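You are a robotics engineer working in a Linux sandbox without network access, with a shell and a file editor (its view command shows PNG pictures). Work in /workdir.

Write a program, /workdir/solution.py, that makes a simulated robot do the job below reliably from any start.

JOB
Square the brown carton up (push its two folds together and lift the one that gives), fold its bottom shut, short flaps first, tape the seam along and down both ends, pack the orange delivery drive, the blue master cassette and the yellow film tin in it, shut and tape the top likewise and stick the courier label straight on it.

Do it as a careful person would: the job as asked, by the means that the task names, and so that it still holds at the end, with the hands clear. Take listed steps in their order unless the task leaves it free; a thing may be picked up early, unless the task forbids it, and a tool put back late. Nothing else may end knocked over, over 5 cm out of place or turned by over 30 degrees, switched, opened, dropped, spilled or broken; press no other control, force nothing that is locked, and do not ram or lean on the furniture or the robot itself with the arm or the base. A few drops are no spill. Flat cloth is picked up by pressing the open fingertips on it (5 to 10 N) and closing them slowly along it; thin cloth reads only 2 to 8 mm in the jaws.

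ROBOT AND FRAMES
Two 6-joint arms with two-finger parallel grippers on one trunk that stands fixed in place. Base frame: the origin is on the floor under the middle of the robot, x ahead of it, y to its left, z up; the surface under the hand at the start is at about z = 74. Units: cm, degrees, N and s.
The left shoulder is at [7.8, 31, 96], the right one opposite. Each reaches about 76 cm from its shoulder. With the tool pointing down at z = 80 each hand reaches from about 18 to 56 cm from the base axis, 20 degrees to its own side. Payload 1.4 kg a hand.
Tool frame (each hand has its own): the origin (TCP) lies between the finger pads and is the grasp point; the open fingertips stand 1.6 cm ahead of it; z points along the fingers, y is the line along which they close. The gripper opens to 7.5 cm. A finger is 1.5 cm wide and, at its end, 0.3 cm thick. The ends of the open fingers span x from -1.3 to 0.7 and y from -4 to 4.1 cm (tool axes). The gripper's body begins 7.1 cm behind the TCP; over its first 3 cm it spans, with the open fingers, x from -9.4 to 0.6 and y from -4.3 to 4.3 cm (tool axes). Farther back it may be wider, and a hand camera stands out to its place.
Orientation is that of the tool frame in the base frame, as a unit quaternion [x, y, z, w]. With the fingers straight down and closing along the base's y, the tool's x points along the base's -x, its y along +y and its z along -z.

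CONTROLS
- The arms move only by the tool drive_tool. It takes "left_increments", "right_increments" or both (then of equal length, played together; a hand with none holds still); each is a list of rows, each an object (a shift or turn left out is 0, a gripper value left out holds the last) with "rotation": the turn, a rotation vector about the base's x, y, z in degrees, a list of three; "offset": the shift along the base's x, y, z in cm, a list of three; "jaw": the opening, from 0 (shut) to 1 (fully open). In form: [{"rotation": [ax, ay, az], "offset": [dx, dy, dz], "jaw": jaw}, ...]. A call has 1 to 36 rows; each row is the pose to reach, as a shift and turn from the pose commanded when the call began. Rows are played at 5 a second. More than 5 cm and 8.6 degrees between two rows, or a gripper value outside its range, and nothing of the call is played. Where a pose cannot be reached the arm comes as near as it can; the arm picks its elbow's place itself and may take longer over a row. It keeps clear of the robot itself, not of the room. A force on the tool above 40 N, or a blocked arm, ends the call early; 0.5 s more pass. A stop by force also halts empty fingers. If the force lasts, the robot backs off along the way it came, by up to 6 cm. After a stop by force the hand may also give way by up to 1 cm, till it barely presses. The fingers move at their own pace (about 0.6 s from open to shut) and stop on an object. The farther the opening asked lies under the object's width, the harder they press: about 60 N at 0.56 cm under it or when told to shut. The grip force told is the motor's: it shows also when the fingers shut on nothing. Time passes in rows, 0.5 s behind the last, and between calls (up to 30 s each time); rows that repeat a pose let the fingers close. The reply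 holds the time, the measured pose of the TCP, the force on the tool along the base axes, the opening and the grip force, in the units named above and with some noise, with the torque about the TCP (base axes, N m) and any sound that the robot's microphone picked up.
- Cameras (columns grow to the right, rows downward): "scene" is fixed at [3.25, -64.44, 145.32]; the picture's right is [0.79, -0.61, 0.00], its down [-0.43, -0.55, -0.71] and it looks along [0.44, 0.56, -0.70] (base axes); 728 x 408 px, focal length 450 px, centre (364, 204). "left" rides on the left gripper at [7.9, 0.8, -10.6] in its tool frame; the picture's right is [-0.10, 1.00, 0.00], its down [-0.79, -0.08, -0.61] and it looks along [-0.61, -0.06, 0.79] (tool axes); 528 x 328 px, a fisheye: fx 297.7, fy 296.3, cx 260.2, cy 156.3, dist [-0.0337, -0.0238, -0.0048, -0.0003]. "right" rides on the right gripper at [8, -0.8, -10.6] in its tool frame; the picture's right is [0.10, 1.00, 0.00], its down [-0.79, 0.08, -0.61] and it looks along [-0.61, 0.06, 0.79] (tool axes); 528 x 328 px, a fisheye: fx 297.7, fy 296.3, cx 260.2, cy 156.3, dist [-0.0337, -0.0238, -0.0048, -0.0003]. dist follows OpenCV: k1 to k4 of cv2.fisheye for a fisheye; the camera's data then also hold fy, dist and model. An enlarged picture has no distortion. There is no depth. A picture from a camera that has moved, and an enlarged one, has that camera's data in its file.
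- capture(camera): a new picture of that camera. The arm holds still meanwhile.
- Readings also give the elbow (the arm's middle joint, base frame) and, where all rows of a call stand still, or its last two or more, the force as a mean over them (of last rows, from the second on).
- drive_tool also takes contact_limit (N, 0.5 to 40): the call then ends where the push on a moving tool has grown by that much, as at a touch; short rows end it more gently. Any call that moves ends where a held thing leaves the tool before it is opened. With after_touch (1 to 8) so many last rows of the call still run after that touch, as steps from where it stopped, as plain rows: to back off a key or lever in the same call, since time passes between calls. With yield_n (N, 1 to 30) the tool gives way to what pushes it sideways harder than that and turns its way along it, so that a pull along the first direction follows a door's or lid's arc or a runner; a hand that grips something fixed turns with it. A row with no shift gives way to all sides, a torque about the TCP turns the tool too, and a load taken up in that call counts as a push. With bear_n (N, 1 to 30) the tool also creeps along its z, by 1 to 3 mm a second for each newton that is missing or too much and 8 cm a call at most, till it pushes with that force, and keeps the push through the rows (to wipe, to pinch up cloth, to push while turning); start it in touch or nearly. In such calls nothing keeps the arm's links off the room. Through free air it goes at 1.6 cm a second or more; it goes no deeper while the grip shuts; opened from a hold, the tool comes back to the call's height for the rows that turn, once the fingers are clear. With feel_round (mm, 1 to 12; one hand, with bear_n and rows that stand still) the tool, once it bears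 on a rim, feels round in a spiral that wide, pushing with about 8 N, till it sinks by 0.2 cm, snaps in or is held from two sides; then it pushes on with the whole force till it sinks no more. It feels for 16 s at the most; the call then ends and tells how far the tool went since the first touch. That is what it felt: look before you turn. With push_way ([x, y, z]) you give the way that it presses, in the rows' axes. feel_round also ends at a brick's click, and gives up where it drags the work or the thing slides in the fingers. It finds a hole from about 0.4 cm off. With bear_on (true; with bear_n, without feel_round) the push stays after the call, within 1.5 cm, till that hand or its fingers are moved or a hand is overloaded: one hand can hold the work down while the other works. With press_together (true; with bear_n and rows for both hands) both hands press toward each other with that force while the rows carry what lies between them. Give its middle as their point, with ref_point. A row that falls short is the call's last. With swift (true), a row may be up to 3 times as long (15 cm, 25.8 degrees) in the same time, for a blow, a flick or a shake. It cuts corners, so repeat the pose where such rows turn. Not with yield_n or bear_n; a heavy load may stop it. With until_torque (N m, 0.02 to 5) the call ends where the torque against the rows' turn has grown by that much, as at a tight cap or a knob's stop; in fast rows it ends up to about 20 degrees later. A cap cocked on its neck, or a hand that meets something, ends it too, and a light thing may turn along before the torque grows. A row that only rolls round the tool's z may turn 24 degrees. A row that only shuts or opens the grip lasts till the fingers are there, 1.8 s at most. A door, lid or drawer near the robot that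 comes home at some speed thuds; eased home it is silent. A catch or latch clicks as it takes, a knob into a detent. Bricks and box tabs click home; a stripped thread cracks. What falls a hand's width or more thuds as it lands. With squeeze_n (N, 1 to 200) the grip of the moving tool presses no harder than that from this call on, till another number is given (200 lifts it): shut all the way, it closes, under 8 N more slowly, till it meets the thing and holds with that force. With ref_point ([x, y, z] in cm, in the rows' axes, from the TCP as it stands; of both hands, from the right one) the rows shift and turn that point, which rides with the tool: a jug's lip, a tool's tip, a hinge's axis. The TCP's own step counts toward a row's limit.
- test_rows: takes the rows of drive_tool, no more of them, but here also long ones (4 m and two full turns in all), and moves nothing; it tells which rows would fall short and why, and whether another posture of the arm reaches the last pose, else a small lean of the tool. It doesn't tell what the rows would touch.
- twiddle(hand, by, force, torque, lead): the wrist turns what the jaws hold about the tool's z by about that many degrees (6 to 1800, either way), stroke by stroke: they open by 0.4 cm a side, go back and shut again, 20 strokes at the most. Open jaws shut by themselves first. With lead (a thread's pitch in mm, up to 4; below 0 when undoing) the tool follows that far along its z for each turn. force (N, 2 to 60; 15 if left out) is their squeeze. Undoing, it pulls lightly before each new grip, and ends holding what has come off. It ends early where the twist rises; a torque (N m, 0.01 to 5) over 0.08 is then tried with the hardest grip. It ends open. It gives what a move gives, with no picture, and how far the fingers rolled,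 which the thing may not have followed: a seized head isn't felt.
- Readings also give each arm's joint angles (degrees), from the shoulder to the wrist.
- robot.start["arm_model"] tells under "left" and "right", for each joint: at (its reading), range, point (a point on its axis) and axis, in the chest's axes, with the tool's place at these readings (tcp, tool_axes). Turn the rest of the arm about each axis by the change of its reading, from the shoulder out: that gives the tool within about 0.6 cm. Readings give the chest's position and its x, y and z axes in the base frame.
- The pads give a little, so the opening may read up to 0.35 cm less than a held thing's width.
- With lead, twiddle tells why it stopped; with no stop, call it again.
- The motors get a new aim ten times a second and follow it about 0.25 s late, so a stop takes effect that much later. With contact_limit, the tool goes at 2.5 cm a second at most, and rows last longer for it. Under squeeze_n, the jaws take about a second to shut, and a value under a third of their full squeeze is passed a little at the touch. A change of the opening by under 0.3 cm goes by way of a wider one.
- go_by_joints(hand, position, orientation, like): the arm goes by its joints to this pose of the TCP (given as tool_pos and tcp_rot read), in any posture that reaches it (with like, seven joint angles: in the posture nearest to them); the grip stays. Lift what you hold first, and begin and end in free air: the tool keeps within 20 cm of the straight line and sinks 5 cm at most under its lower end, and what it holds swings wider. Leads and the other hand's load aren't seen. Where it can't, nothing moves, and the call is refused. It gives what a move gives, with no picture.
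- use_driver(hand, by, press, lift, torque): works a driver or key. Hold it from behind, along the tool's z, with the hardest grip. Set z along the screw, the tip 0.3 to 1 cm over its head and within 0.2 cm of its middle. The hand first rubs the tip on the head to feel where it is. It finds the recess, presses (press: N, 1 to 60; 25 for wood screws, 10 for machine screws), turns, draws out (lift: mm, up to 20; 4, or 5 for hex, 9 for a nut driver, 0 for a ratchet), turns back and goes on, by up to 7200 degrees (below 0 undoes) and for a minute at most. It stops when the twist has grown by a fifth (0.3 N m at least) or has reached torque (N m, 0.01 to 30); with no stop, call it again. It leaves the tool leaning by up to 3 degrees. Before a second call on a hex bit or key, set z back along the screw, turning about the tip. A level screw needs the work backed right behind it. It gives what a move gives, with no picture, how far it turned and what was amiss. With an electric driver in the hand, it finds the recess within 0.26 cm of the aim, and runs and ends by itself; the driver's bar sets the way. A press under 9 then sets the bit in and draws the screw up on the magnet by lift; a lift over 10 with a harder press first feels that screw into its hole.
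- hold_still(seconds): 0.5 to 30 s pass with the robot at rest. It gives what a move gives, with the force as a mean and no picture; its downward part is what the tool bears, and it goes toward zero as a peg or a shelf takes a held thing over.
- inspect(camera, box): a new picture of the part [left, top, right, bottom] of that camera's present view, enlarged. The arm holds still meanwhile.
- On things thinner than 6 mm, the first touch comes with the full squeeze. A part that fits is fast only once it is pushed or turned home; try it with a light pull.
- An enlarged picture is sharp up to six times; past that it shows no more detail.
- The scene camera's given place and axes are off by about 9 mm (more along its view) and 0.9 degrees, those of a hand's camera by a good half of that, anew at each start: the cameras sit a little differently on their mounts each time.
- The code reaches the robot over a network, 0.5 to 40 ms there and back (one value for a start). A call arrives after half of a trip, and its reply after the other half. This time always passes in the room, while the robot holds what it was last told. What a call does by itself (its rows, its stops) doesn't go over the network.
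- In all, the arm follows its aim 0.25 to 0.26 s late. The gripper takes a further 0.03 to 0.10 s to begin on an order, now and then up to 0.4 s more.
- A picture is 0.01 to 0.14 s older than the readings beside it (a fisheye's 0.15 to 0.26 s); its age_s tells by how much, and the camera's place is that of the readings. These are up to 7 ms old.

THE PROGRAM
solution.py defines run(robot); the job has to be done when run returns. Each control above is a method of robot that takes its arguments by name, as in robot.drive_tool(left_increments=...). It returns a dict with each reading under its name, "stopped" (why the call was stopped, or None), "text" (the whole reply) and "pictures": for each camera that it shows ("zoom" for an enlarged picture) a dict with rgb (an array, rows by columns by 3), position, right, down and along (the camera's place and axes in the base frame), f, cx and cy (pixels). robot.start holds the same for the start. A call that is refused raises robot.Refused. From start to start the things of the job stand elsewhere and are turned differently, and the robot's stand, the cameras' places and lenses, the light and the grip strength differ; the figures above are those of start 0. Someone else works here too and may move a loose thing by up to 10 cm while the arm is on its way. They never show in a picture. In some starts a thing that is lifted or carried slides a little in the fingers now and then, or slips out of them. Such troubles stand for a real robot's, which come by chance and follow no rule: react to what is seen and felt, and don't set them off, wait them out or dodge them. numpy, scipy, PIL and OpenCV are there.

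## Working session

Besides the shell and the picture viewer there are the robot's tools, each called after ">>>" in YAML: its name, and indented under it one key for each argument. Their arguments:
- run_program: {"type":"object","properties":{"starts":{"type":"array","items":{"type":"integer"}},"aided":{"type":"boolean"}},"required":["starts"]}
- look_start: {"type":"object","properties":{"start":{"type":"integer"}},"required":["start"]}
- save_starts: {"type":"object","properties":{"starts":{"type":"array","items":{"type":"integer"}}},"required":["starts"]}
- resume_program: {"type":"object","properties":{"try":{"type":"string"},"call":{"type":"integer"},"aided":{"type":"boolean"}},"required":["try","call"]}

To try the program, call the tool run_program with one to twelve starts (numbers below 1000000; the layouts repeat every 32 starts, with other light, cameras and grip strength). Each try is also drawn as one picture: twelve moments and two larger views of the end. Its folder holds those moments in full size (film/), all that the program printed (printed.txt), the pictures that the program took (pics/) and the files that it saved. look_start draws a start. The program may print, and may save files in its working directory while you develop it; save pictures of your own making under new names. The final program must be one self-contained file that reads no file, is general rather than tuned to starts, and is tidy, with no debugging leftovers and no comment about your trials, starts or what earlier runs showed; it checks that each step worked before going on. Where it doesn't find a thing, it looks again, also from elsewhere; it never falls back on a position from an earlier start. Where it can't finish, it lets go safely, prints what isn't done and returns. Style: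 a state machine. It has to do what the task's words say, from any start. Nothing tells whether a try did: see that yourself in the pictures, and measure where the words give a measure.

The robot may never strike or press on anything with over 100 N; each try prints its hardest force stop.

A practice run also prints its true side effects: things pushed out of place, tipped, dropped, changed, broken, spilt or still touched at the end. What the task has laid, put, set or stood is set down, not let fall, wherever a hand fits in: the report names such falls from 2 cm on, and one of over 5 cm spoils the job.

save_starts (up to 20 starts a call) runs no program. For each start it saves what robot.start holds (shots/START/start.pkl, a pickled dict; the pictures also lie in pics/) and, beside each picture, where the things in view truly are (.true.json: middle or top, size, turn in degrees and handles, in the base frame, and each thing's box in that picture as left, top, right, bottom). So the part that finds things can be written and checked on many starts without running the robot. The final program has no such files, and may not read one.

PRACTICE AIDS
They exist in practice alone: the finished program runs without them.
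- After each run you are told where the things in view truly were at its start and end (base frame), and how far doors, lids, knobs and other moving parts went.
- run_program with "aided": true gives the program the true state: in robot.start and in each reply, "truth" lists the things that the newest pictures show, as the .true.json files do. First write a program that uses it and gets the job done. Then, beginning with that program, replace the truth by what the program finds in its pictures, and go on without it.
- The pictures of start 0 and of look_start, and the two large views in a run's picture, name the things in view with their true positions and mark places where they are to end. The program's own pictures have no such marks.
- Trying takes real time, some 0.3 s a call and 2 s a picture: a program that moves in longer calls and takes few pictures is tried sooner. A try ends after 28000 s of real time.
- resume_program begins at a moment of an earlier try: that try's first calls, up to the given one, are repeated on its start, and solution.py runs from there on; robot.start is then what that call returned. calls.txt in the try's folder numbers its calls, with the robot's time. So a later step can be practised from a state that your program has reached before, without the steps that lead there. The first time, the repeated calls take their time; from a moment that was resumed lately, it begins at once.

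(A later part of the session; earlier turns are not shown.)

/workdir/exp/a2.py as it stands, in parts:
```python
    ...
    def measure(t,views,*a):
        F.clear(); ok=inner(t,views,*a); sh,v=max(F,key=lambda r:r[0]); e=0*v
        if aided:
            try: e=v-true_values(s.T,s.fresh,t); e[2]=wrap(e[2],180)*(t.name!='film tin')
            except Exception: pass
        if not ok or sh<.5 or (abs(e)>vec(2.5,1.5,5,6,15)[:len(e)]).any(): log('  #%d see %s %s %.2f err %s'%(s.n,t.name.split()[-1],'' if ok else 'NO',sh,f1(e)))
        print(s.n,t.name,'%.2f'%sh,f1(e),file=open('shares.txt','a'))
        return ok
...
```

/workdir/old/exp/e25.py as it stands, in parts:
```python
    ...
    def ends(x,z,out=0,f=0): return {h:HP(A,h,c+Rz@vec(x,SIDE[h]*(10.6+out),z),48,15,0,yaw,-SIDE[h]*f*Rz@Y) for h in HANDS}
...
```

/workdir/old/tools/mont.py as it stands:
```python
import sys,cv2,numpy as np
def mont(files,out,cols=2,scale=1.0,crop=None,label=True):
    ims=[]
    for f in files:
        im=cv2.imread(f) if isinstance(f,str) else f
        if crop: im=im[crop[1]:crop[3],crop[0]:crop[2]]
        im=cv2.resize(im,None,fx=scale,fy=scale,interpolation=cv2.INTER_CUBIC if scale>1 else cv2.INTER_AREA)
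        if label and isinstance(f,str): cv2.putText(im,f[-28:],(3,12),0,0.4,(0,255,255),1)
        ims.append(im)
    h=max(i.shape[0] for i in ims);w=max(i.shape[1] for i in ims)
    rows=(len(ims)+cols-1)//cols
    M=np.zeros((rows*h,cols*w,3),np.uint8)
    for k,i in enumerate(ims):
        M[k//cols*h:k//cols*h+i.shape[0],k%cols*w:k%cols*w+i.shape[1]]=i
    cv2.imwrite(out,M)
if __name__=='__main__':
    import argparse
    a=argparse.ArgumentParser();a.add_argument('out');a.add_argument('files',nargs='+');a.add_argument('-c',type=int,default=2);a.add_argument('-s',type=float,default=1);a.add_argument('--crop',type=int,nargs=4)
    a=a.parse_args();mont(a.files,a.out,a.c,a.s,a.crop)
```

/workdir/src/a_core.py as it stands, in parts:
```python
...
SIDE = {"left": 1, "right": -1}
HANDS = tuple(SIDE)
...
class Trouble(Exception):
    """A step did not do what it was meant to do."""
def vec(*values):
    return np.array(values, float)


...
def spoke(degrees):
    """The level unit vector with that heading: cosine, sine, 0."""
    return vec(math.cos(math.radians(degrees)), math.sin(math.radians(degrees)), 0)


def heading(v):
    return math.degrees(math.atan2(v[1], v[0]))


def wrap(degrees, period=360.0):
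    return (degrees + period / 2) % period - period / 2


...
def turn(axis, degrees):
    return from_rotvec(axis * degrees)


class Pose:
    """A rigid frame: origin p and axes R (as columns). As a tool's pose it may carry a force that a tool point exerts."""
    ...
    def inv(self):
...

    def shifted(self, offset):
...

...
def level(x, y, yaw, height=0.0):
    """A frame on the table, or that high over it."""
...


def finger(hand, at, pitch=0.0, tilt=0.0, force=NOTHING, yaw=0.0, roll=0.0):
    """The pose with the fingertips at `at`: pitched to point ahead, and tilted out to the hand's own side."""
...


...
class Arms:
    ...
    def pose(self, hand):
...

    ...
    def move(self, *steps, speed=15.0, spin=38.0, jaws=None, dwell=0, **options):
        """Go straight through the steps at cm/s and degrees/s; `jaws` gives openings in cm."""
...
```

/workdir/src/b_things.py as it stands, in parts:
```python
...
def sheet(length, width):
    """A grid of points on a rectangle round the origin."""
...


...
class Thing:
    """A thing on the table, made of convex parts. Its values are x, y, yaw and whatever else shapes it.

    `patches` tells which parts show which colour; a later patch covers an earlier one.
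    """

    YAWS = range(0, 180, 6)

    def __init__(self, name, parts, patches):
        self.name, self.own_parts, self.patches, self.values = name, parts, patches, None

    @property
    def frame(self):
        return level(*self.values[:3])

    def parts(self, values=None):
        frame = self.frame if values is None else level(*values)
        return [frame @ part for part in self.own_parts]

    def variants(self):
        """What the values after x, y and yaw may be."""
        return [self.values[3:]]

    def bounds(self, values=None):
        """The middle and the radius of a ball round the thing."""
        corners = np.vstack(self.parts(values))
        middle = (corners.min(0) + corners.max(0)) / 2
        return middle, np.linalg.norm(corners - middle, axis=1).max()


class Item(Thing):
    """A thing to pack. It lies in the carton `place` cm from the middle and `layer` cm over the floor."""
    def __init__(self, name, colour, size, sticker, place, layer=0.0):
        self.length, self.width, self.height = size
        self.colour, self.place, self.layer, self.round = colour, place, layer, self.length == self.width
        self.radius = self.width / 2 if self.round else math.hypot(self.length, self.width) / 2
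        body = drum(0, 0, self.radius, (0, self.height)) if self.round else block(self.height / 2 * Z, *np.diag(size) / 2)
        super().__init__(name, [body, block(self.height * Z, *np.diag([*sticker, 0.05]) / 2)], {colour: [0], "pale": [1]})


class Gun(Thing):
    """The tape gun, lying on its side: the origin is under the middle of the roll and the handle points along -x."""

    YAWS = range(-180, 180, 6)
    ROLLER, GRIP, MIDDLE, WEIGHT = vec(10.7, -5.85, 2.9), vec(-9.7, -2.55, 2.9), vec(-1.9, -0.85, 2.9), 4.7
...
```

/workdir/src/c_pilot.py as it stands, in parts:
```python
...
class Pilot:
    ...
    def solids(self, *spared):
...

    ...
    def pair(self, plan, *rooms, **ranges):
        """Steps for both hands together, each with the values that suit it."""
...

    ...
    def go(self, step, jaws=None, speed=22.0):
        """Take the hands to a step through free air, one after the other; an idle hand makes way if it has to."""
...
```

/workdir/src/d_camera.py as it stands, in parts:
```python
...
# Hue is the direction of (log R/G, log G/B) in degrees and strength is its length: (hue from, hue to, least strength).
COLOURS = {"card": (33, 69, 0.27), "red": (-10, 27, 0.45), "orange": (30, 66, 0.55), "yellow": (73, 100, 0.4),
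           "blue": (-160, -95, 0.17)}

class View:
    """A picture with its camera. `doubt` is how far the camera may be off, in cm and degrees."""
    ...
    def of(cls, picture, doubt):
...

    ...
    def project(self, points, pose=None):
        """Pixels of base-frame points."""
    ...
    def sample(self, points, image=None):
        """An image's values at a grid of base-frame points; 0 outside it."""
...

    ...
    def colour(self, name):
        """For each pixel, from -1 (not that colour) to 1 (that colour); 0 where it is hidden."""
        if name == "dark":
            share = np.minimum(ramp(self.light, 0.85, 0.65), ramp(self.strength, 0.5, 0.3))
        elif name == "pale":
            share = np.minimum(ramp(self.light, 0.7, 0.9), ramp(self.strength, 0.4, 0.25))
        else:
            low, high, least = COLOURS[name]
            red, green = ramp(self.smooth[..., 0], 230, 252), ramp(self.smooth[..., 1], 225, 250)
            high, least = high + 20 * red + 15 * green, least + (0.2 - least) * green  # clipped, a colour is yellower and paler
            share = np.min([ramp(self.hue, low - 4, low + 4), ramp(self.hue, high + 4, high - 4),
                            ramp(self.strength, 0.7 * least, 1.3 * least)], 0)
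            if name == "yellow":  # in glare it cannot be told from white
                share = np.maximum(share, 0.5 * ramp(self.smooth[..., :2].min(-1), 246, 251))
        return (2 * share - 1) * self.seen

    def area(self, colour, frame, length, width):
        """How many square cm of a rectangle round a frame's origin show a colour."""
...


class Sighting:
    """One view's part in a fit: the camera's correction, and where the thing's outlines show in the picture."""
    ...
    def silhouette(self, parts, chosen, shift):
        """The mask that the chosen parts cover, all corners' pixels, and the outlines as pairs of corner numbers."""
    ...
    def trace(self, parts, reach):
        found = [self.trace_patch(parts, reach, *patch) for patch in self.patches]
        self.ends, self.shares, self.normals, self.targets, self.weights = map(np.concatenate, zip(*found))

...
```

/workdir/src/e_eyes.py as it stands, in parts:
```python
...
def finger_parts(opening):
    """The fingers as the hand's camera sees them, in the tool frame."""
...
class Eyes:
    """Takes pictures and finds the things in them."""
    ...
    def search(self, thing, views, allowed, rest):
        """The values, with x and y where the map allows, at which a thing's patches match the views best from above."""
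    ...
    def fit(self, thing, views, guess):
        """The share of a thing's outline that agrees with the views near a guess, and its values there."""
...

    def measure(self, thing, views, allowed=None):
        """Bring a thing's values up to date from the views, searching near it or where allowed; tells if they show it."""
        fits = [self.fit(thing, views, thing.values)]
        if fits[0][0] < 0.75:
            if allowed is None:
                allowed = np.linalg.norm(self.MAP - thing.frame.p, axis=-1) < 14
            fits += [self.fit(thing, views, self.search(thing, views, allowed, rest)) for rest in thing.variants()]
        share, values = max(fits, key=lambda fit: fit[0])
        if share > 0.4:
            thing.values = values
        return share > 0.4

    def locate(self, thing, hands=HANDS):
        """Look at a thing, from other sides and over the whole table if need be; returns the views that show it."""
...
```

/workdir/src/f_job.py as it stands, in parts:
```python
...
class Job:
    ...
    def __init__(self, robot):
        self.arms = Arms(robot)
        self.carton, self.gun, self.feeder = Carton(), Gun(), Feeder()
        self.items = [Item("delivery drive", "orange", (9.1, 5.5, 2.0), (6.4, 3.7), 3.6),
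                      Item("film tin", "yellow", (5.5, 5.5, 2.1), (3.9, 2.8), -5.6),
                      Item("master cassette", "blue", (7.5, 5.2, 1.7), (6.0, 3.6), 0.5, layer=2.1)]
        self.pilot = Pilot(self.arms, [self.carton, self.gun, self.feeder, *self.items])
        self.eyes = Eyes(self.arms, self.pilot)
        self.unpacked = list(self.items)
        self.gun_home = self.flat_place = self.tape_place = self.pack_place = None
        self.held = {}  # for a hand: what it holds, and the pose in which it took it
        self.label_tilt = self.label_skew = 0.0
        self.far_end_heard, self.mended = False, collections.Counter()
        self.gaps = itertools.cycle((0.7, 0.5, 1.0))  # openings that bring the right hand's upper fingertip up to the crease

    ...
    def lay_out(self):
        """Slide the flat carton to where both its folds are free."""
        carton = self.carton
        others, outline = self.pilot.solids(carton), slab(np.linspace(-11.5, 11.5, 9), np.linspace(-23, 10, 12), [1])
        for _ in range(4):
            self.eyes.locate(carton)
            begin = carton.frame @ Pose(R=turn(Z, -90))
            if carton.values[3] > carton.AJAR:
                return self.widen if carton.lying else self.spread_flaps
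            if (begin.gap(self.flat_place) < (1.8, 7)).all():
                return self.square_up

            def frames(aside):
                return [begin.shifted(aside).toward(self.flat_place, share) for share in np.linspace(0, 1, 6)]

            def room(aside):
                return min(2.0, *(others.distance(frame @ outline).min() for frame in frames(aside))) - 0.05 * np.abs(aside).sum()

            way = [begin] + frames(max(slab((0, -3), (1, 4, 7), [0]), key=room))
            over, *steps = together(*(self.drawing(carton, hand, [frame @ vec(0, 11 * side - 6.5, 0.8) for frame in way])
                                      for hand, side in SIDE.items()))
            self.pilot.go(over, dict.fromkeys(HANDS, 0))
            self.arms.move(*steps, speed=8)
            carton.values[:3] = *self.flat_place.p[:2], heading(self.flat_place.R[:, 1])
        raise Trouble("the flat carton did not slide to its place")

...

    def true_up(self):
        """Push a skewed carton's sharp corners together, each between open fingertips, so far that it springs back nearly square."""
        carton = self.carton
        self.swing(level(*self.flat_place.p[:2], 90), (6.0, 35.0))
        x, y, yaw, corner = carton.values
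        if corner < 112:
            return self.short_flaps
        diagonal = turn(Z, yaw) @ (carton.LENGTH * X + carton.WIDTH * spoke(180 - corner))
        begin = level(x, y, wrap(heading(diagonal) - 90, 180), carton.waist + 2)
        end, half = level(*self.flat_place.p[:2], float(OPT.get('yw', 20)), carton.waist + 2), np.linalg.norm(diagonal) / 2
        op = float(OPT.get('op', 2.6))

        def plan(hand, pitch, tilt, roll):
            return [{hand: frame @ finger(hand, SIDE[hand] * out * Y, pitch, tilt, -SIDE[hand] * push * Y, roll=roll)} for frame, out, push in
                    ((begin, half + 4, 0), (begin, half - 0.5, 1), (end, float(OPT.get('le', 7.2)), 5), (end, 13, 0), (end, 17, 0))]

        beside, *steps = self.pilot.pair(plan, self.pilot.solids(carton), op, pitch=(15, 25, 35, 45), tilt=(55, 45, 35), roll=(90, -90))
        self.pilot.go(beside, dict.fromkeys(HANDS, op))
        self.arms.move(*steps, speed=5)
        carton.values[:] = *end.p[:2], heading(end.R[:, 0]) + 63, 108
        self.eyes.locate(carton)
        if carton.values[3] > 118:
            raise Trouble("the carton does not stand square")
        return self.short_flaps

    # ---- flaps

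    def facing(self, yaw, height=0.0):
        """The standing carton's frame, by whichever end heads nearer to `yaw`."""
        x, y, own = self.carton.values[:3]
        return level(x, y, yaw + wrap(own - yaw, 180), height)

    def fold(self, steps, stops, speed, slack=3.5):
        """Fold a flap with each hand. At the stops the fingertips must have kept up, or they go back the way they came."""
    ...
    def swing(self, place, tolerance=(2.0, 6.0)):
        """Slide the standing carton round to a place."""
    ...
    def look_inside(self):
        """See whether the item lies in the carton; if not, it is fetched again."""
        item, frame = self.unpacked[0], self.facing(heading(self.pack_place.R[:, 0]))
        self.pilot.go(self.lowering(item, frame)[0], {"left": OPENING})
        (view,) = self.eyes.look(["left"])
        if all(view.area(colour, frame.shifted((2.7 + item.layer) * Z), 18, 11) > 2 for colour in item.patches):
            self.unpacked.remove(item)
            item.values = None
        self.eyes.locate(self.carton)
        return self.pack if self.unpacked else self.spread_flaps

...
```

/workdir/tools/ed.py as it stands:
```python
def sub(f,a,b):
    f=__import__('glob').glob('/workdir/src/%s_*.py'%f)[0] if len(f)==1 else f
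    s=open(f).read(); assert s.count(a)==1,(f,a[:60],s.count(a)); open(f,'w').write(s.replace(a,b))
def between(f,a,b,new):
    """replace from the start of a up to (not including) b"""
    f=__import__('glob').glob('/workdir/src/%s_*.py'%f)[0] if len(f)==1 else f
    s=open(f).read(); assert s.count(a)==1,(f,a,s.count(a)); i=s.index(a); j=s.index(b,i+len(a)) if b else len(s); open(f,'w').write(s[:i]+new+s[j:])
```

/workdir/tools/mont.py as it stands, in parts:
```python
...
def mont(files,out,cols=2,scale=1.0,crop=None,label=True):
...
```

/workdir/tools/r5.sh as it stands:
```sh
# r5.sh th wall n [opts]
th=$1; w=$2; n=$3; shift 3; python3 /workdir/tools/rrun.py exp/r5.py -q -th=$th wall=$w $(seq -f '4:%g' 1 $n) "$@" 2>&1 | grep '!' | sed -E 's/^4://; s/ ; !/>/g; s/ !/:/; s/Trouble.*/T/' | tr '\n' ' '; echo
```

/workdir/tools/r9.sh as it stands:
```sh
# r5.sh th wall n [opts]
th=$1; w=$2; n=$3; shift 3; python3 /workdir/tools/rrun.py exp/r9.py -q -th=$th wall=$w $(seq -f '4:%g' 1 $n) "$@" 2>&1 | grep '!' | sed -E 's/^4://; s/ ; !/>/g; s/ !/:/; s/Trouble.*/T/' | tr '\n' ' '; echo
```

```bash
cd /workdir && grep -h "== stand_up" runs/080_start*/log.txt | sed -E 's/.*(box.*)/\1/' | cut -c1-90; python3 - <<'E'
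import sys; sys.path.insert(0,'tools')
from ed import *
between('f','    def true_up(self):','    # ---- flaps','''    def true_up(self):
        """See to it that the carton stands nearly square, and where both hands reach its ends."""
        carton = self.carton
        for _ in range(3):
            self.swing(level(*self.flat_place.p[:2], 45 + carton.values[3] / 2), (5.0, 14.0))
            if carton.values[3] < 112:
                return self.short_flaps
            self.push_corners()
            self.eyes.locate(carton)
        raise Trouble("the carton does not stand square")

    def push_corners(self):
        """Push the skewed carton's sharp corners together, each between open fingertips, till far past square."""
        carton = self.carton
        x, y, yaw, corner = carton.values
        diagonal = turn(Z, yaw) @ (carton.LENGTH * X + carton.WIDTH * spoke(180 - corner))
        begin = level(x, y, wrap(heading(diagonal) - 90, 180), carton.waist + 2)
        end, half = level(*self.flat_place.p[:2], 28, carton.waist + 2), np.linalg.norm(diagonal) / 2

        def plan(hand, pitch, tilt, roll):
            return [{hand: frame @ finger(hand, SIDE[hand] * out * Y, pitch, tilt, -SIDE[hand] * push * Y, roll=roll)}
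                    for frame, out, push in ((begin, half + 4, 0), (begin, half - 0.5, 1), (end, 7.8, 5), (end, 13, 0), (end, 17, 0))]

        beside, *steps = self.pilot.pair(plan, self.pilot.solids(carton), 3.4, pitch=(15, 25, 35), tilt=(55, 45, 35), roll=(90, -90))
        self.pilot.go(beside, dict.fromkeys(HANDS, 3.4))
        self.arms.move(*steps, speed=5)
        carton.values[:] = *end.p[:2], 97, 100

''')
sub('f','''        self.eyes.locate(carton)
        return self.short_flaps

    def short_flaps''','''        self.eyes.locate(carton)
        return self.short_flaps if carton.floored else self.true_up

    def short_flaps''')
E
for th in 48 62; do bash tools/r9.sh $th .33 12; done; grep -n STATES exp/a2.py | head -3
```

```text
box 39.5,-4.6,85.4 y4 r-0 p-180 th84 bot 38/43/-1/-1 top 0/0/1/0
box 43.0,-3.8,85.4 y1 r0 p180 th83 bot 32/37/-1/-1 top 0/0/6/0
box 43.0,-1.0,85.4 y1 r-0 p-180 th86 bot 28/59/-1/-1 top 0/0/6/0
box 42.9,-4.7,85.4 y2 r-0 p180 th84 bot 27/45/-1/-1 top 0/0/6/0
box 51.7,-1.9,85.4 y4 r-0 p180 th84 bot 30/41/-1/-1 top 0/0/1/0
box 42.0,-5.0,85.4 y1 r0 p180 th84 bot 32/43/-1/-1 top 0/0/6/0
box 40.4,-6.1,85.4 y1 r-0 p180 th84 bot 33/42/0/-1 top 0/0/6/0
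box 43.4,-4.1,85.4 y-0 r0 p180 th86 bot 27/60/-1/-1 top 0/0/4/0
box 43.3,-4.0,85.4 y-1 r-0 p-180 th82 bot 26/34/-1/-1 top 0/0/4/0
box 42.7,-4.3,85.4 y2 r-0 p180 th84 bot 33/39/0/-1 top 0/0/6/0
box 43.4,-4.0,85.4 y-1 r-0 p-180 th82 bot 27/35/-1/-2 top 0/0/4/0
box 40.0,-12.2,85.4 y7 r0 p180 th81 bot 21/30/-1/-1 top 1/0/1/0
1:48, ; ROOM -3.0 push_corners.plan {'hand': 'right', 'pitch': 35, 'tilt': 35, 'roll': -90}>78,>87,89/87(-2) 2:48,>78,>87,87/88(-1) 3:48, ; ROOM -3.6 push_corners.plan {'hand': 'right', 'pitch': 35, 'tilt': 35, 'roll': -90}>80,>87,87/86(1) 4:48, ; ROOM -4.8 push_corners.plan {'hand': 'right', 'pitch': 25, 'tilt': 35, 'roll': 90}>74,>87,89/87(-1) 5:48,>85,>87,88/84(-0) 6:48, ; ROOM -2.2 push_corners.plan {'hand': 'right', 'pitch': 35, 'tilt': 35, 'roll': -90}>81,>87,89/88(-1) 7:48, ; ROOM -3.6 push_corners.plan {'hand': 'right', 'pitch': 35, 'tilt': 35, 'roll': -90}>84,>87,87/82(-0) 8:48, ; ROOM -4.8 push_corners.plan {'hand': 'right', 'pitch': 25, 'tilt': 35, 'roll': 90}>77,>85,12/13(-2)> T 9:48, ; ROOM -2.4 push_corners.plan {'hand': 'right', 'pitch': 35, 'tilt': 35, 'roll': -90}>77,>87,89/85(-0) 10:48, ; ROOM -4.4 push_corners.plan {'hand': 'right', 'pitch': 25, 'tilt': 35, 'roll': 90}>83,>87,88/88(-0) 11:48, ; ROOM -4.1 push_corners.plan {'hand': 'right', 'pitch': 35, 'tilt': 35, 'roll': -90}>75,>87,82/87(-1) 12:48, ; ROOM -0.2 push_corners.plan {'hand': 'right', 'pitch': 35, 'tilt': 35, 'roll': -90}>91,>87,86/85(-0) 
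1:62,>86,>87,89/88(-0) 2:62,>86,>87,89/89(-0) 3:62,>82,>87,87/86(0) 4:62, ; ROOM -1.4 push_corners.plan {'hand': 'right', 'pitch': 35, 'tilt': 35, 'roll': -90}>76,>87,89/87(-1) 5:62,>86,>87,87/85(-1) 6:62,>88,>87,89/89(0) 7:62,>84,>87,87/82(-0) 8:62, ; ROOM -1.1 push_corners.plan {'hand': 'right', 'pitch': 35, 'tilt': 35, 'roll': -90}>89,>87,89/86(0) 9:62,>88,>87,88/87(-0) 10:62, ; ROOM -0.1 push_corners.plan {'hand': 'right', 'pitch': 35, 'tilt': 35, 'roll': -90}>86,>87,87/88(-0) 11:62,>77,>87,82/86(-0) 12:62,>87,>87,87/85(-1) 
47:    for n in STATES: 
56:STATES='survey turn_gun plan clear lay_out square_up widen stand_up spread_flaps short_flaps long_flaps take_gun tape lay_gun_down check_tape turn_over pack look_inside take_label stick_label check_label tidy'.split()
```

```bash
cd /workdir && sed -i 's/stand_up spread_flaps/stand_up true_up spread_flaps/' exp/a2.py && python3 - <<'E'
import sys; sys.path.insert(0,'tools')
from ed import *
sub('f',"[:2], 28, carton.waist","[:2], 22, carton.waist"); sub('f',"(end, 17, 0)","(end, 15.5, 0)"); sub('f',"*end.p[:2], 97, 100","*end.p[:2], 92, 100")
E
bash tools/r9.sh 48 .33 12 | sed -E "s/ push_corners.plan [^}]*}//g"; python3 tools/rrun.py exp/r1.py -q 4 | tail -3 | cut -c1-900; cat runs/081_start26/printed.txt;  ls runs/081_start26/pics/*.png | sed 's/.*\///' | tail -75 | tr '\n' ' '; cat runs/081_start26/pics/471_left.json
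```

```text
1:48, ; ROOM -3.0>78,>87,89/87(-2) 2:48,>76,>87,87/88(-1) 3:48, ; ROOM -3.6>80,>87,87/86(1) 4:48, ; ROOM -4.8>75,>87,89/86(-1) 5:48,>83,>87,87/85(0) 6:48, ; ROOM -2.2>80,>87,89/88(-1) 7:48, ; ROOM -3.6>79,>87,88/80(-0) 8:48, ; ROOM -4.8>79,>87,89/83(1) 9:48, ; ROOM -2.4>60,(-0)> T 10:48, ; ROOM -4.4>78,>87,88/88(-1) 11:48, ; ROOM -4.1>74,>87,82/87(-1) 12:48, ; ROOM -0.2>80,>p179:87,18/79(-8)> T 
4 ! done t572 n357
pack: stopped in row 8 (left hand): the held thing left the tool; the commanded pose is now the measured one
pack: the master cassette was not found
pack: the master cassette was not found
pack: the master cassette was not found
Not done: pack and the steps after it.
388_left.png 392_left.png 393_right.png 395_scene.png 399_left.png 402_left.png 416_left.png 420_left.png 421_right.png 423_scene.png 427_left.png 430_left.png 453_left.png 454_right.png 456_scene.png 460_left.png 464_left.png 465_right.png 467_scene.png 471_left.png 474_left.png 476_scene.png 479_left.png 481_scene.png 485_left.png 486_right.png 488_scene.png 492_left.png 493_right.png 496_left.png 498_scene.png 501_left.png 513_left.png 514_right.png 516_scene.png 520_left.png 524_left.png 525_right.png 527_scene.png 531_left.png 534_left.png 536_scene.png 539_left.png 541_scene.png 545_left.png 546_right.png 548_scene.png 552_left.png 553_right.png 556_left.png 558_scene.png 561_left.png 571_left.png 572_right.png 574_scene.png 578_left.png 582_left.png 583_right.png 585_scene.png 589_left.png 592_left.png 594_scene.png 597_left.png 599_scene.png 603_left.png 604_right.png 606_scene.png 610_left.png 611_right.png 614_left.png 616_scene.png 619_left.png 630_left.png 631_right.png 633_scene.png {"position": [32.07, 35.22, 96.6], "right": [-0.0579, 0.9981, -0.0227], "down": [0.6949, 0.0565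, 0.7168], "along": [0.7168, 0.0257, -0.6968], "f": 297.7, "cx": 260.2, "cy": 156.3, "fy": 296.3, "dist": [-0.0337, -0.0238, -0.0048, -0.0003], "model": "fisheye", "age_s": 0.256}
```

```bash
cd /workdir && python3 - <<'E'
import sys; sys.path.insert(0,'tools')
from ed import *
sub('f',"[:2], 22, carton.waist","[:2], 28, carton.waist"); sub('f',"(end, 15.5, 0)","(end, 16, 0)"); sub('f',"*end.p[:2], 92, 100","*end.p[:2], 97, 100"); sub('f',"45 + carton.values[3] / 2","92")
E
bash tools/r9.sh 48 .33 12 | sed -E "s/ push_corners.plan [^}]*}//g"; bash tools/r9.sh 60 .33 12 | sed -E "s/ push_corners.plan [^}]*}//g"; P=runs/081_start26/pics; python3 tools/mont.py tmp/m.png $P/430_left.png $P/460_left.png $P/471_left.png $P/474_left.png -c 2 -s 1
```

```text
1:48,>84,>87,89/88(0) 2:48,>79,>87,89/89(-0) 3:48,>84,>87,86/86(1) 4:48,>86,>87,89/86(-0) 5:48,>83,>87,87/85(0) 6:48,>85,>87,90/89(1) 7:48,>82,>87,87/81(-0) 8:48,>88,>87,89/85(0) 9:48,>84,>87,88/86(-0) 10:48,>81,>87,88/88(-0) 11:48,>84,>87,82/86(0) 12:48, ; ROOM -2.3>84,>87,87/84(-1) 
1:60,>87,>87,89/88(0) 2:60,>86,>87,89/89(-0) 3:60,>81,>87,87/86(1) 4:60, ; ROOM -2.3>76,>87,89/87(-1) 5:60,>87,>87,88/85(-1) 6:60,>89,>87,89/89(0) 7:60,>85,>87,87/83(-0) 8:60,>88,>87,89/85(0) 9:60,>89,>87,88/88(-1) 10:60, ; ROOM -0.7>87,>87,87/88(-1) 11:60,>77,>87,82/86(-1) 12:60,>87,>87,87/85(-1) 
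```

View /workdir/tmp/m.png

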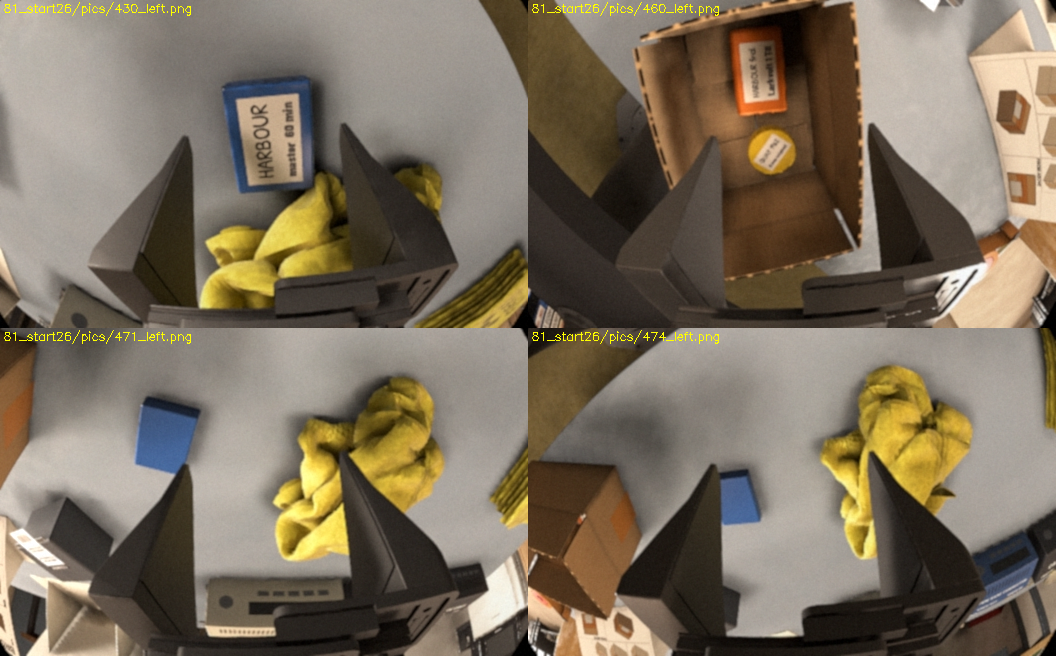

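```bash
cd /workdir && cat > tools/pv.py <<'E'
"""views from saved pictures, with the current sources"""
import json,glob,os,re,numpy as np
from PIL import Image
exec(''.join(open(f).read()+'\n' for f in sorted(glob.glob('/workdir/src/[a-f]_*.py'))))
def pic(f):
    d=json.load(open(f[:-4]+'.json')); d['rgb']=np.array(Image.open(f).convert('RGB')); return d
def view(f,opening=7.5):
    cam=f[:-4].split('_')[-1]; v=View.of(pic(f),(0.2,0.2) if cam=='scene' else (0.15,0.35)); v.camera=cam
    if cam!='scene':
        s=1 if cam=='left' else -1; pose=v.pose
        v.pose=Pose((7.95,.8*s,-10.6),Rotation.from_matrix(np.array([(-.1*s,1,0),(-.79,-.08*s,-.61),(-.61,-.06*s,.79)]).T).as_matrix())
        v.seen[int(v.project(vec(0.6,0,-5.8))[1]):]=0; g=Sighting(v,{'dark':range(4)})
        v.seen&=1-cv2.dilate(g.silhouette(finger_parts(opening),range(4),g.shift)[0],np.ones((15,15),np.uint8)); v.pose=pose
    return v
def files(run): return sorted(glob.glob('/workdir/runs/%s/pics/*.png'%run))
def seq(fs): return ''.join(f[:-4].split('_')[-1][0] for f in fs)
E
cat > tmp/li.py <<'E'
import sys; sys.path.insert(0,'tools')
from pv import *
out=[]
for r in sorted(glob.glob('runs/081_*')):
    fs=files(r[5:]); s=seq(fs); i=s.find('rlllrsrl')
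    if i<0: continue
    j=s.find('llllrs',i+8); out.append(fs[j+2])
print(' '.join(out))
E
F=$(python3 tmp/li.py); echo $F > tmp/li.txt; python3 tools/mont.py tmp/m.png $F -c 6 -s 0.8 --crop 130 0 390 260
```

```text
(no output)
```

View /workdir/tmp/m.png

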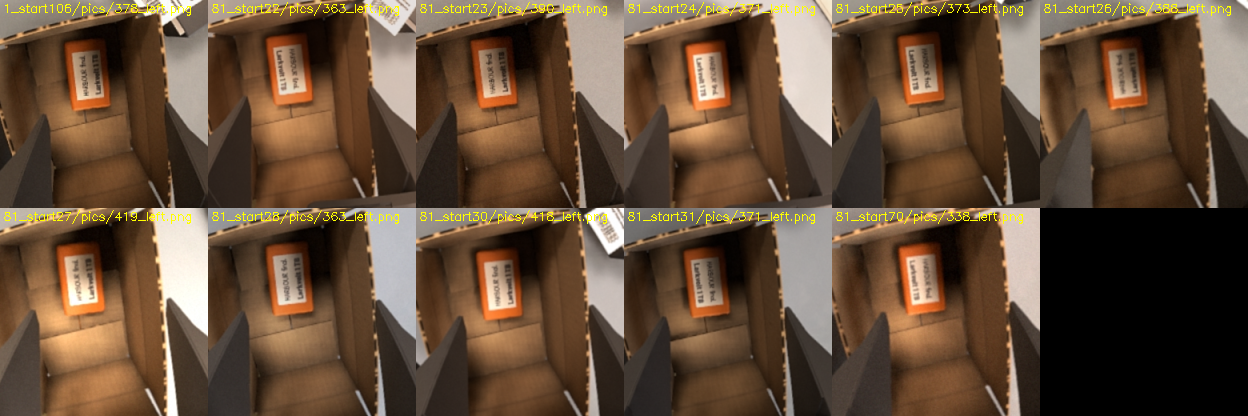

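```bash
cd /workdir && cat > tmp/li2.py <<'E'
import sys; sys.path.insert(0,'tools')
from pv import *
for f in open('tmp/li.txt').read().split():
    v=view(f)
    # carton frame from the camera pose
    mount=Pose((7.95,.8,-10.6),Rotation.from_matrix(np.array([(-.1,1,0),(-.79,-.08,-.61),(-.61,-.06,.79)]).T).as_matrix())
    fr=v.pose@mount.inv()@finger('left',(3.6,-1.1,20),-17,-11,yaw=180).inv()
    g=fr@Pose(2.7*Z)@sheet(18,11); st=v.sample(g,v.strength); li=v.sample(g,v.light); hu=v.sample(g,v.hue); seen=v.sample(g,v.seen)>0
    pale=(v.sample(g,v.colour('pale'))>0); ii=np.argwhere(pale); c=np.median(ii,0); I,J=np.indices(st.shape)
    near=(abs(I-c[0])<20)&(abs(J-c[1])<22)
    ora=v.sample(g,v.colour('orange'))>0; m=np.median(st[seen])
    print(f[9:17],'med %.2f'%m,'floor p99 %.2f'%np.percentile(st[~near&seen],99),'rim %.2f'%np.percentile(st[near],90),'hue %.0f %.0f'%(np.median(hu[~near]),np.median(hu[near&(st>m+.3)])),
      [(t,round(198*(ora&(st>m+t)&near).mean(),1),round(198*(ora&(st>m+t)&~near).mean(),1)) for t in(.2,.3,.4)],'y/b',round(v.area('yellow',fr@Pose(2.7*Z),18,11),1),round(v.area('blue',fr@Pose(2.7*Z),18,11),1))
E
python3 tmp/li2.py | sed 's/np.float64//g'
```

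```text
runs/081 med 0.48 floor p99 0.99 rim 1.28 hue 53 53 [(0.2, (29.9), (3.1)), (0.3, (27.2), (1.2)), (0.4, (24.9), (1.0))] y/b 0.0 0.0
runs/081 med 0.48 floor p99 0.81 rim 1.20 hue 52 51 [(0.2, (30.0), (5.5)), (0.3, (25.0), (2.4)), (0.4, (21.3), (0.0))] y/b 0.0 0.0
runs/081 med 0.48 floor p99 1.21 rim 1.21 hue 52 52 [(0.2, (27.4), (4.6)), (0.3, (25.7), (2.6)), (0.4, (23.5), (2.1))] y/b 0.0 0.0
runs/081 med 0.47 floor p99 0.78 rim 1.19 hue 51 51 [(0.2, (29.1), (6.6)), (0.3, (24.9), (1.4)), (0.4, (22.1), (0.0))] y/b 0.0 0.0
runs/081 med 0.47 floor p99 1.22 rim 1.23 hue 52 51 [(0.2, (28.7), (2.6)), (0.3, (26.1), (2.1)), (0.4, (24.0), (1.6))] y/b 0.0 0.0
runs/081 med 0.47 floor p99 1.30 rim 1.27 hue 52 52 [(0.2, (26.8), (4.4)), (0.3, (24.6), (3.2)), (0.4, (22.2), (2.5))] y/b 0.0 0.0
runs/081 med 0.44 floor p99 1.43 rim 1.18 hue 49 53 [(0.2, (26.2), (9.3)), (0.3, (22.7), (7.9)), (0.4, (20.0), (5.1))] y/b 0.0 0.0
runs/081 med 0.46 floor p99 0.82 rim 1.18 hue 51 51 [(0.2, (31.8), (6.2)), (0.3, (29.3), (2.0)), (0.4, (26.8), (0.3))] y/b 0.0 0.0
runs/081 med 0.47 floor p99 0.74 rim 1.22 hue 52 52 [(0.2, (33.6), (4.4)), (0.3, (30.0), (0.3)), (0.4, (27.0), (0.0))] y/b 0.0 0.0
runs/081 med 0.45 floor p99 0.68 rim 1.24 hue 51 52 [(0.2, (28.9), (1.2)), (0.3, (27.0), (0.9)), (0.4, (24.9), (0.8))] y/b 0.0 0.0
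runs/081 med 0.46 floor p99 0.58 rim 1.24 hue 52 52 [(0.2, (32.4), (0.1)), (0.3, (29.3), (0.0)), (0.4, (25.5), (0.0))] y/b 0.0 0.0
```

```bash
cd /workdir && python3 - <<'E'
import sys; sys.path.insert(0,'tools')
from ed import *
sub('d','''"yellow": (73, 100, 0.4),
           "blue"''','''"vivid orange": (30, 66, 0.82),
           "yellow": (73, 100, 0.4), "blue"''')
sub('d','''        if name == "dark":''','''        if name == "any":
            share = np.float32(0.5)
        elif name == "dark":''')
sub('d',"for patch in self.patches]","for patch in self.patches if patch[0].any()]")
sub('b','''    `patches` tells which parts show which colour; a later patch covers an earlier one.
''','''    `patches` tells which parts show which colour; a later patch covers an earlier one. It counts as found where
    the share `enough` of their outlines agrees with the pictures.
''')
sub('b',"self.patches, self.values = name, parts, patches, None","self.patches, self.values, self.enough = name, parts, patches, None, 0.4")
sub('b','''        self.colour, self.place, self.layer, self.round = colour, place, layer, self.length == self.width
''','''        self.place, self.layer, self.round = place, layer, self.length == self.width
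        self.colour = "vivid orange" if colour == "orange" else colour  # what tells it from card without its sticker
''')
sub('b','''{colour: [0], "pale": [1]})

''','''{colour: [0], "pale": [1]})

    def tumbled(self):
        """From now on it may lie with its sticker up or down."""
        self.patches, self.enough = {self.colour: [0], "any": [1]}, 0.7

''')
sub('e','''        if share > 0.4:
            thing.values = values
        return share > 0.4''','''        if share > thing.enough:
            thing.values = values
        return share > thing.enough''')
sub('e','''    def measure(self, thing, views, allowed=None):
        """Bring a thing's values up to date from the views, searching near it or where allowed; tells if they show it."""''','''    def measure(self, thing, views):
        """Bring a thing's values up to date from the views, searching near it if need be; tells if they show it."""''')
sub('e','''        if fits[0][0] < 0.75:
            if allowed is None:
                allowed = np.linalg.norm(self.MAP - thing.frame.p, axis=-1) < 14
            fits += [self.fit(thing, views, self.search(thing, views, allowed, rest))''','''        if fits[0][0] < 0.75:
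            near = np.linalg.norm(self.MAP - thing.frame.p, axis=-1) < 14
            fits += [self.fit(thing, views, self.search(thing, views, near, rest))''')
sub('f','''        if all(view.area(colour, frame.shifted((2.7 + item.layer) * Z), 18, 11) > 2 for colour in item.patches):
            self.unpacked.remove(item)
            item.values = None
''','''        if view.area(item.colour, frame.shifted((2.7 + item.layer) * Z), 18, 11) > 3:
            self.unpacked.remove(item)
            item.values = None
        else:
            item.tumbled()
''')
E
grep -n "allowed\|measure" src/z_dev.py exp/a2.py src/f_job.py | cut -c1-170
cat > tmp/li3.py <<'E'
import sys; sys.path.insert(0,'tools')
from pv import *
E=Eyes(None,None)
mk=lambda:[Item("delivery drive", "orange", (9.1, 5.5, 2.0), (6.4, 3.7), 3.6),Item("film tin", "yellow", (5.5, 5.5, 2.1), (3.9, 2.8), -5.6),Item("master cassette", "blue", (7.5, 5.2, 1.7), (6.0, 3.6), 0.5, layer=2.1)]
mount=Pose((7.95,.8,-10.6),Rotation.from_matrix(np.array([(-.1,1,0),(-.79,-.08,-.61),(-.61,-.06,.79)]).T).as_matrix())
for r in sorted(glob.glob('runs/081_*')):
    fs=files(r[5:]); s=seq(fs); j=s.find('rlllrsrl')
    if j<0: continue
    j+=8; row=r[14:]+': '; places=[]
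    for k in range(3):
        j=s.find('llllrs',j)
        if j<0: break
        it=mk()[k]; v=view(fs[j+2]); end=np.sign(it.place)
        fr=v.pose@mount.inv()@finger('left',(end*max(abs(it.place),2.5),-1.1,20),-12 if it.layer else -17,-11*end,yaw=90+90*end).inv()
        row+=' | in %.0f'%v.area(it.colour,fr@Pose((2.7+it.layer)*Z),18,11)
        v=view(fs[j]); it.values=E.search(it,[v],(E.MAP[...,0]<66)&(E.MAP[...,1]>5),[]); sh,it.values=E.fit(it,[v],it.values); true=it.values.copy(); places.append(true)
        it.tumbled(); near=np.linalg.norm(E.MAP-it.frame.p,axis=-1)<14
        for w in (v,view(fs[j+1])):
            s2,val=E.fit(it,[w],E.search(it,[w],near,[])); row+=' %.2f(%.1f)'%(s2,np.linalg.norm((val-true)[:2]))
        d=np.linalg.norm(E.MAP-it.frame.p,axis=-1)
        s2,val=E.fit(it,[v],E.search(it,[v],(d>9)&(d<30),[])); row+=' F%.2f(%.0f)'%(s2,np.linalg.norm((val-true)[:2]))
        j+=6
    print(row)
it=mk()[2]; it.tumbled()
for n in '471 474 479 496 501'.split():
    v=view('runs/081_start26/pics/%s_left.png'%n); print(n,E.fit(it,[v],E.search(it,[v],(E.MAP[...,0]<75)&(E.MAP[...,1]<40),[])))
vs=[view('runs/081_start26/pics/%s.png'%n) for n in '485_left 486_right 488_scene 492_left 493_right'.split()]
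print(E.search(it,vs,(E.MAP[...,0]<80)&(E.MAP[...,0]>28)&(E.MAP[...,1]<40)&(E.MAP[...,1]>-55),[]))
E
python3 tmp/li3.py
```

```text
exp/a2.py:4:    E=job.eyes; aided=bool(s.T); inner=E.measure; fit=E.fit; F=[]
exp/a2.py:6:    def measure(t,views,*a):
exp/a2.py:14:    E.measure,E.fit=measure,f
src/f_job.py:222:            if not self.eyes.measure(thing, self.eyes.look([hand])):
106:  | in 27 0.69(0.2) 0.86(0.9) F0.00(15) | in 13 0.86(0.0) 1.00(0.9) F0.21(18) | in 14 0.97(0.0) 0.99(1.1) F0.00(14)
22:  | in 24 0.00(11.8) 0.62(0.3) F0.00(17) | in 13 0.43(1.0) 0.86(1.5) F0.29(26) | in 14 0.57(0.5) 0.78(0.5) F0.00(16)
23:  | in 27 0.12(0.6) 0.98(1.4) F0.00(16) | in 13 0.79(0.1) 0.97(1.0) F0.24(25) | in 13 0.84(0.1) 0.94(1.0) F0.00(16)
24:  | in 23 0.00(15.0) 0.00(12.0) F0.00(15) | in 11 0.85(0.1) 0.78(1.9) F0.25(20) | in 13 0.98(0.0) 0.52(1.9) F0.00(17)
25:  | in 27 0.63(0.1) 0.80(1.2) F0.03(17) | in 13 0.92(0.0) 0.86(0.3) F0.31(22) | in 13 0.98(0.1) 0.96(0.5) F0.00(16)
26:  | in 26 0.66(0.1) 0.78(0.2) F0.00(17) | in 10 0.95(0.0) 1.00(0.5) F0.11(16)
27:  | in 26 0.15(12.2) 0.66(1.6) F0.18(29) | in 15 0.20(15.8) 0.27(13.4) F0.20(16) | in 15 0.51(0.0) 0.66(1.0) F0.00(17)
28:  | in 29 0.50(0.1) 0.79(1.1) F0.00(17) | in 14 0.95(0.0) 0.70(0.5) F0.26(27) | in 13 1.00(0.0) 0.73(0.4) F0.00(16)
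30:  | in 28 0.50(0.2) 0.80(0.5) F0.00(18) | in 13 0.90(0.0) 0.16(10.0) F0.19(10) | in 13 0.92(0.1) 0.88(0.3) F0.00(16)
31:  | in 27 0.57(0.2) 0.93(1.1) F0.00(17) | in 11 1.00(0.0) 1.00(1.1) F0.37(33) | in 13 0.99(0.1) 0.90(0.7) F0.00(16)
70:  | in 28 0.66(0.1) 0.75(0.7) F0.00(17) | in 12 0.89(0.0) 1.00(1.0) F0.11(21) | in 11 0.98(0.1) 0.97(0.8) F0.00(17)
471 (np.float32(1.0), array([ 49.01240919,  26.63884294, 163.69322992]))
474 (np.float32(0.5895509), array([ 48.79772795,  25.51213747, 172.61040724]))
479 (np.float32(0.7), array([ 48.15984272,  26.55251891, 162.96602444]))
496 (np.float32(0.9736968), array([ 48.66166058,  26.76439746, 162.50920408]))
501 (np.float32(0.9714286), array([ 48.75636176,  27.02306105, 161.59558746]))
[ 48.   26.5 162. ]
```

```bash
cd /workdir && sed -i 's/it.tumbled(); near=/c0=next(iter(it.patches)); it.tumbled(); it.patches={c0:[0],"any":[1]}; near=/; s/(d>9)&(d<30)/(d>9)\&(d<45)/' tmp/li3.py && python3 tmp/li3.py | head -11; python3 - <<'E'
import sys; sys.path.insert(0,'tools')
from pv import *
o=[]
for r in '22 24 27'.split():
    fs=files('081_start'+r); s=seq(fs); j=s.find('llllrs',s.find('rlllrsrl')+8); o+=[fs[j],fs[s.find('llllrs',j+6)]]
os.system('python3 tools/mont.py tmp/m.png %s -c 2 -s .8'%' '.join(o))
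E
```

```text
106:  | in 27 0.65(0.1) 0.95(0.8) F0.00(15) | in 13 0.86(0.0) 1.00(0.9) F0.21(18) | in 14 0.97(0.0) 0.99(1.1) F0.00(14)
22:  | in 24 0.49(0.0) 0.65(0.3) F0.09(30) | in 13 0.43(1.0) 0.86(1.5) F0.29(26) | in 14 0.57(0.5) 0.78(0.5) F0.00(16)
23:  | in 27 0.49(0.1) 0.98(1.4) F0.36(25) | in 13 0.79(0.1) 0.97(1.0) F0.24(25) | in 13 0.84(0.1) 0.94(1.0) F0.00(16)
24:  | in 23 0.60(0.3) 0.53(1.5) F0.00(15) | in 11 0.85(0.1) 0.78(1.9) F0.25(20) | in 13 0.98(0.0) 0.52(1.9) F0.00(17)
25:  | in 27 0.67(0.0) 0.81(1.2) F0.07(16) | in 13 0.92(0.0) 0.86(0.3) F0.31(22) | in 13 0.98(0.1) 0.96(0.5) F0.00(16)
26:  | in 26 0.63(0.4) 0.81(0.2) F0.00(17) | in 10 0.95(0.0) 1.00(0.5) F0.00(20)
27:  | in 26 0.15(12.2) 0.77(1.6) F0.18(30) | in 15 0.20(15.8) 0.27(13.4) F0.20(16) | in 15 0.51(0.0) 0.66(1.0) F0.00(17)
28:  | in 29 0.61(0.1) 0.79(1.1) F0.23(27) | in 14 0.95(0.0) 0.70(0.5) F0.26(27) | in 13 1.00(0.0) 0.73(0.4) F0.00(16)
30:  | in 28 0.76(0.1) 0.79(1.0) F0.00(18) | in 13 0.90(0.0) 0.16(10.0) F0.19(10) | in 13 0.92(0.1) 0.88(0.3) F0.00(16)
31:  | in 27 0.56(0.3) 0.95(1.1) F0.00(17) | in 11 1.00(0.0) 1.00(1.1) F0.33(33) | in 13 0.99(0.1) 0.90(0.7) F0.00(16)
70:  | in 28 0.93(0.1) 0.79(0.7) F0.03(25) | in 12 0.89(0.0) 1.00(1.0) F0.11(21) | in 11 0.98(0.1) 0.97(0.8) F0.00(17)
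```

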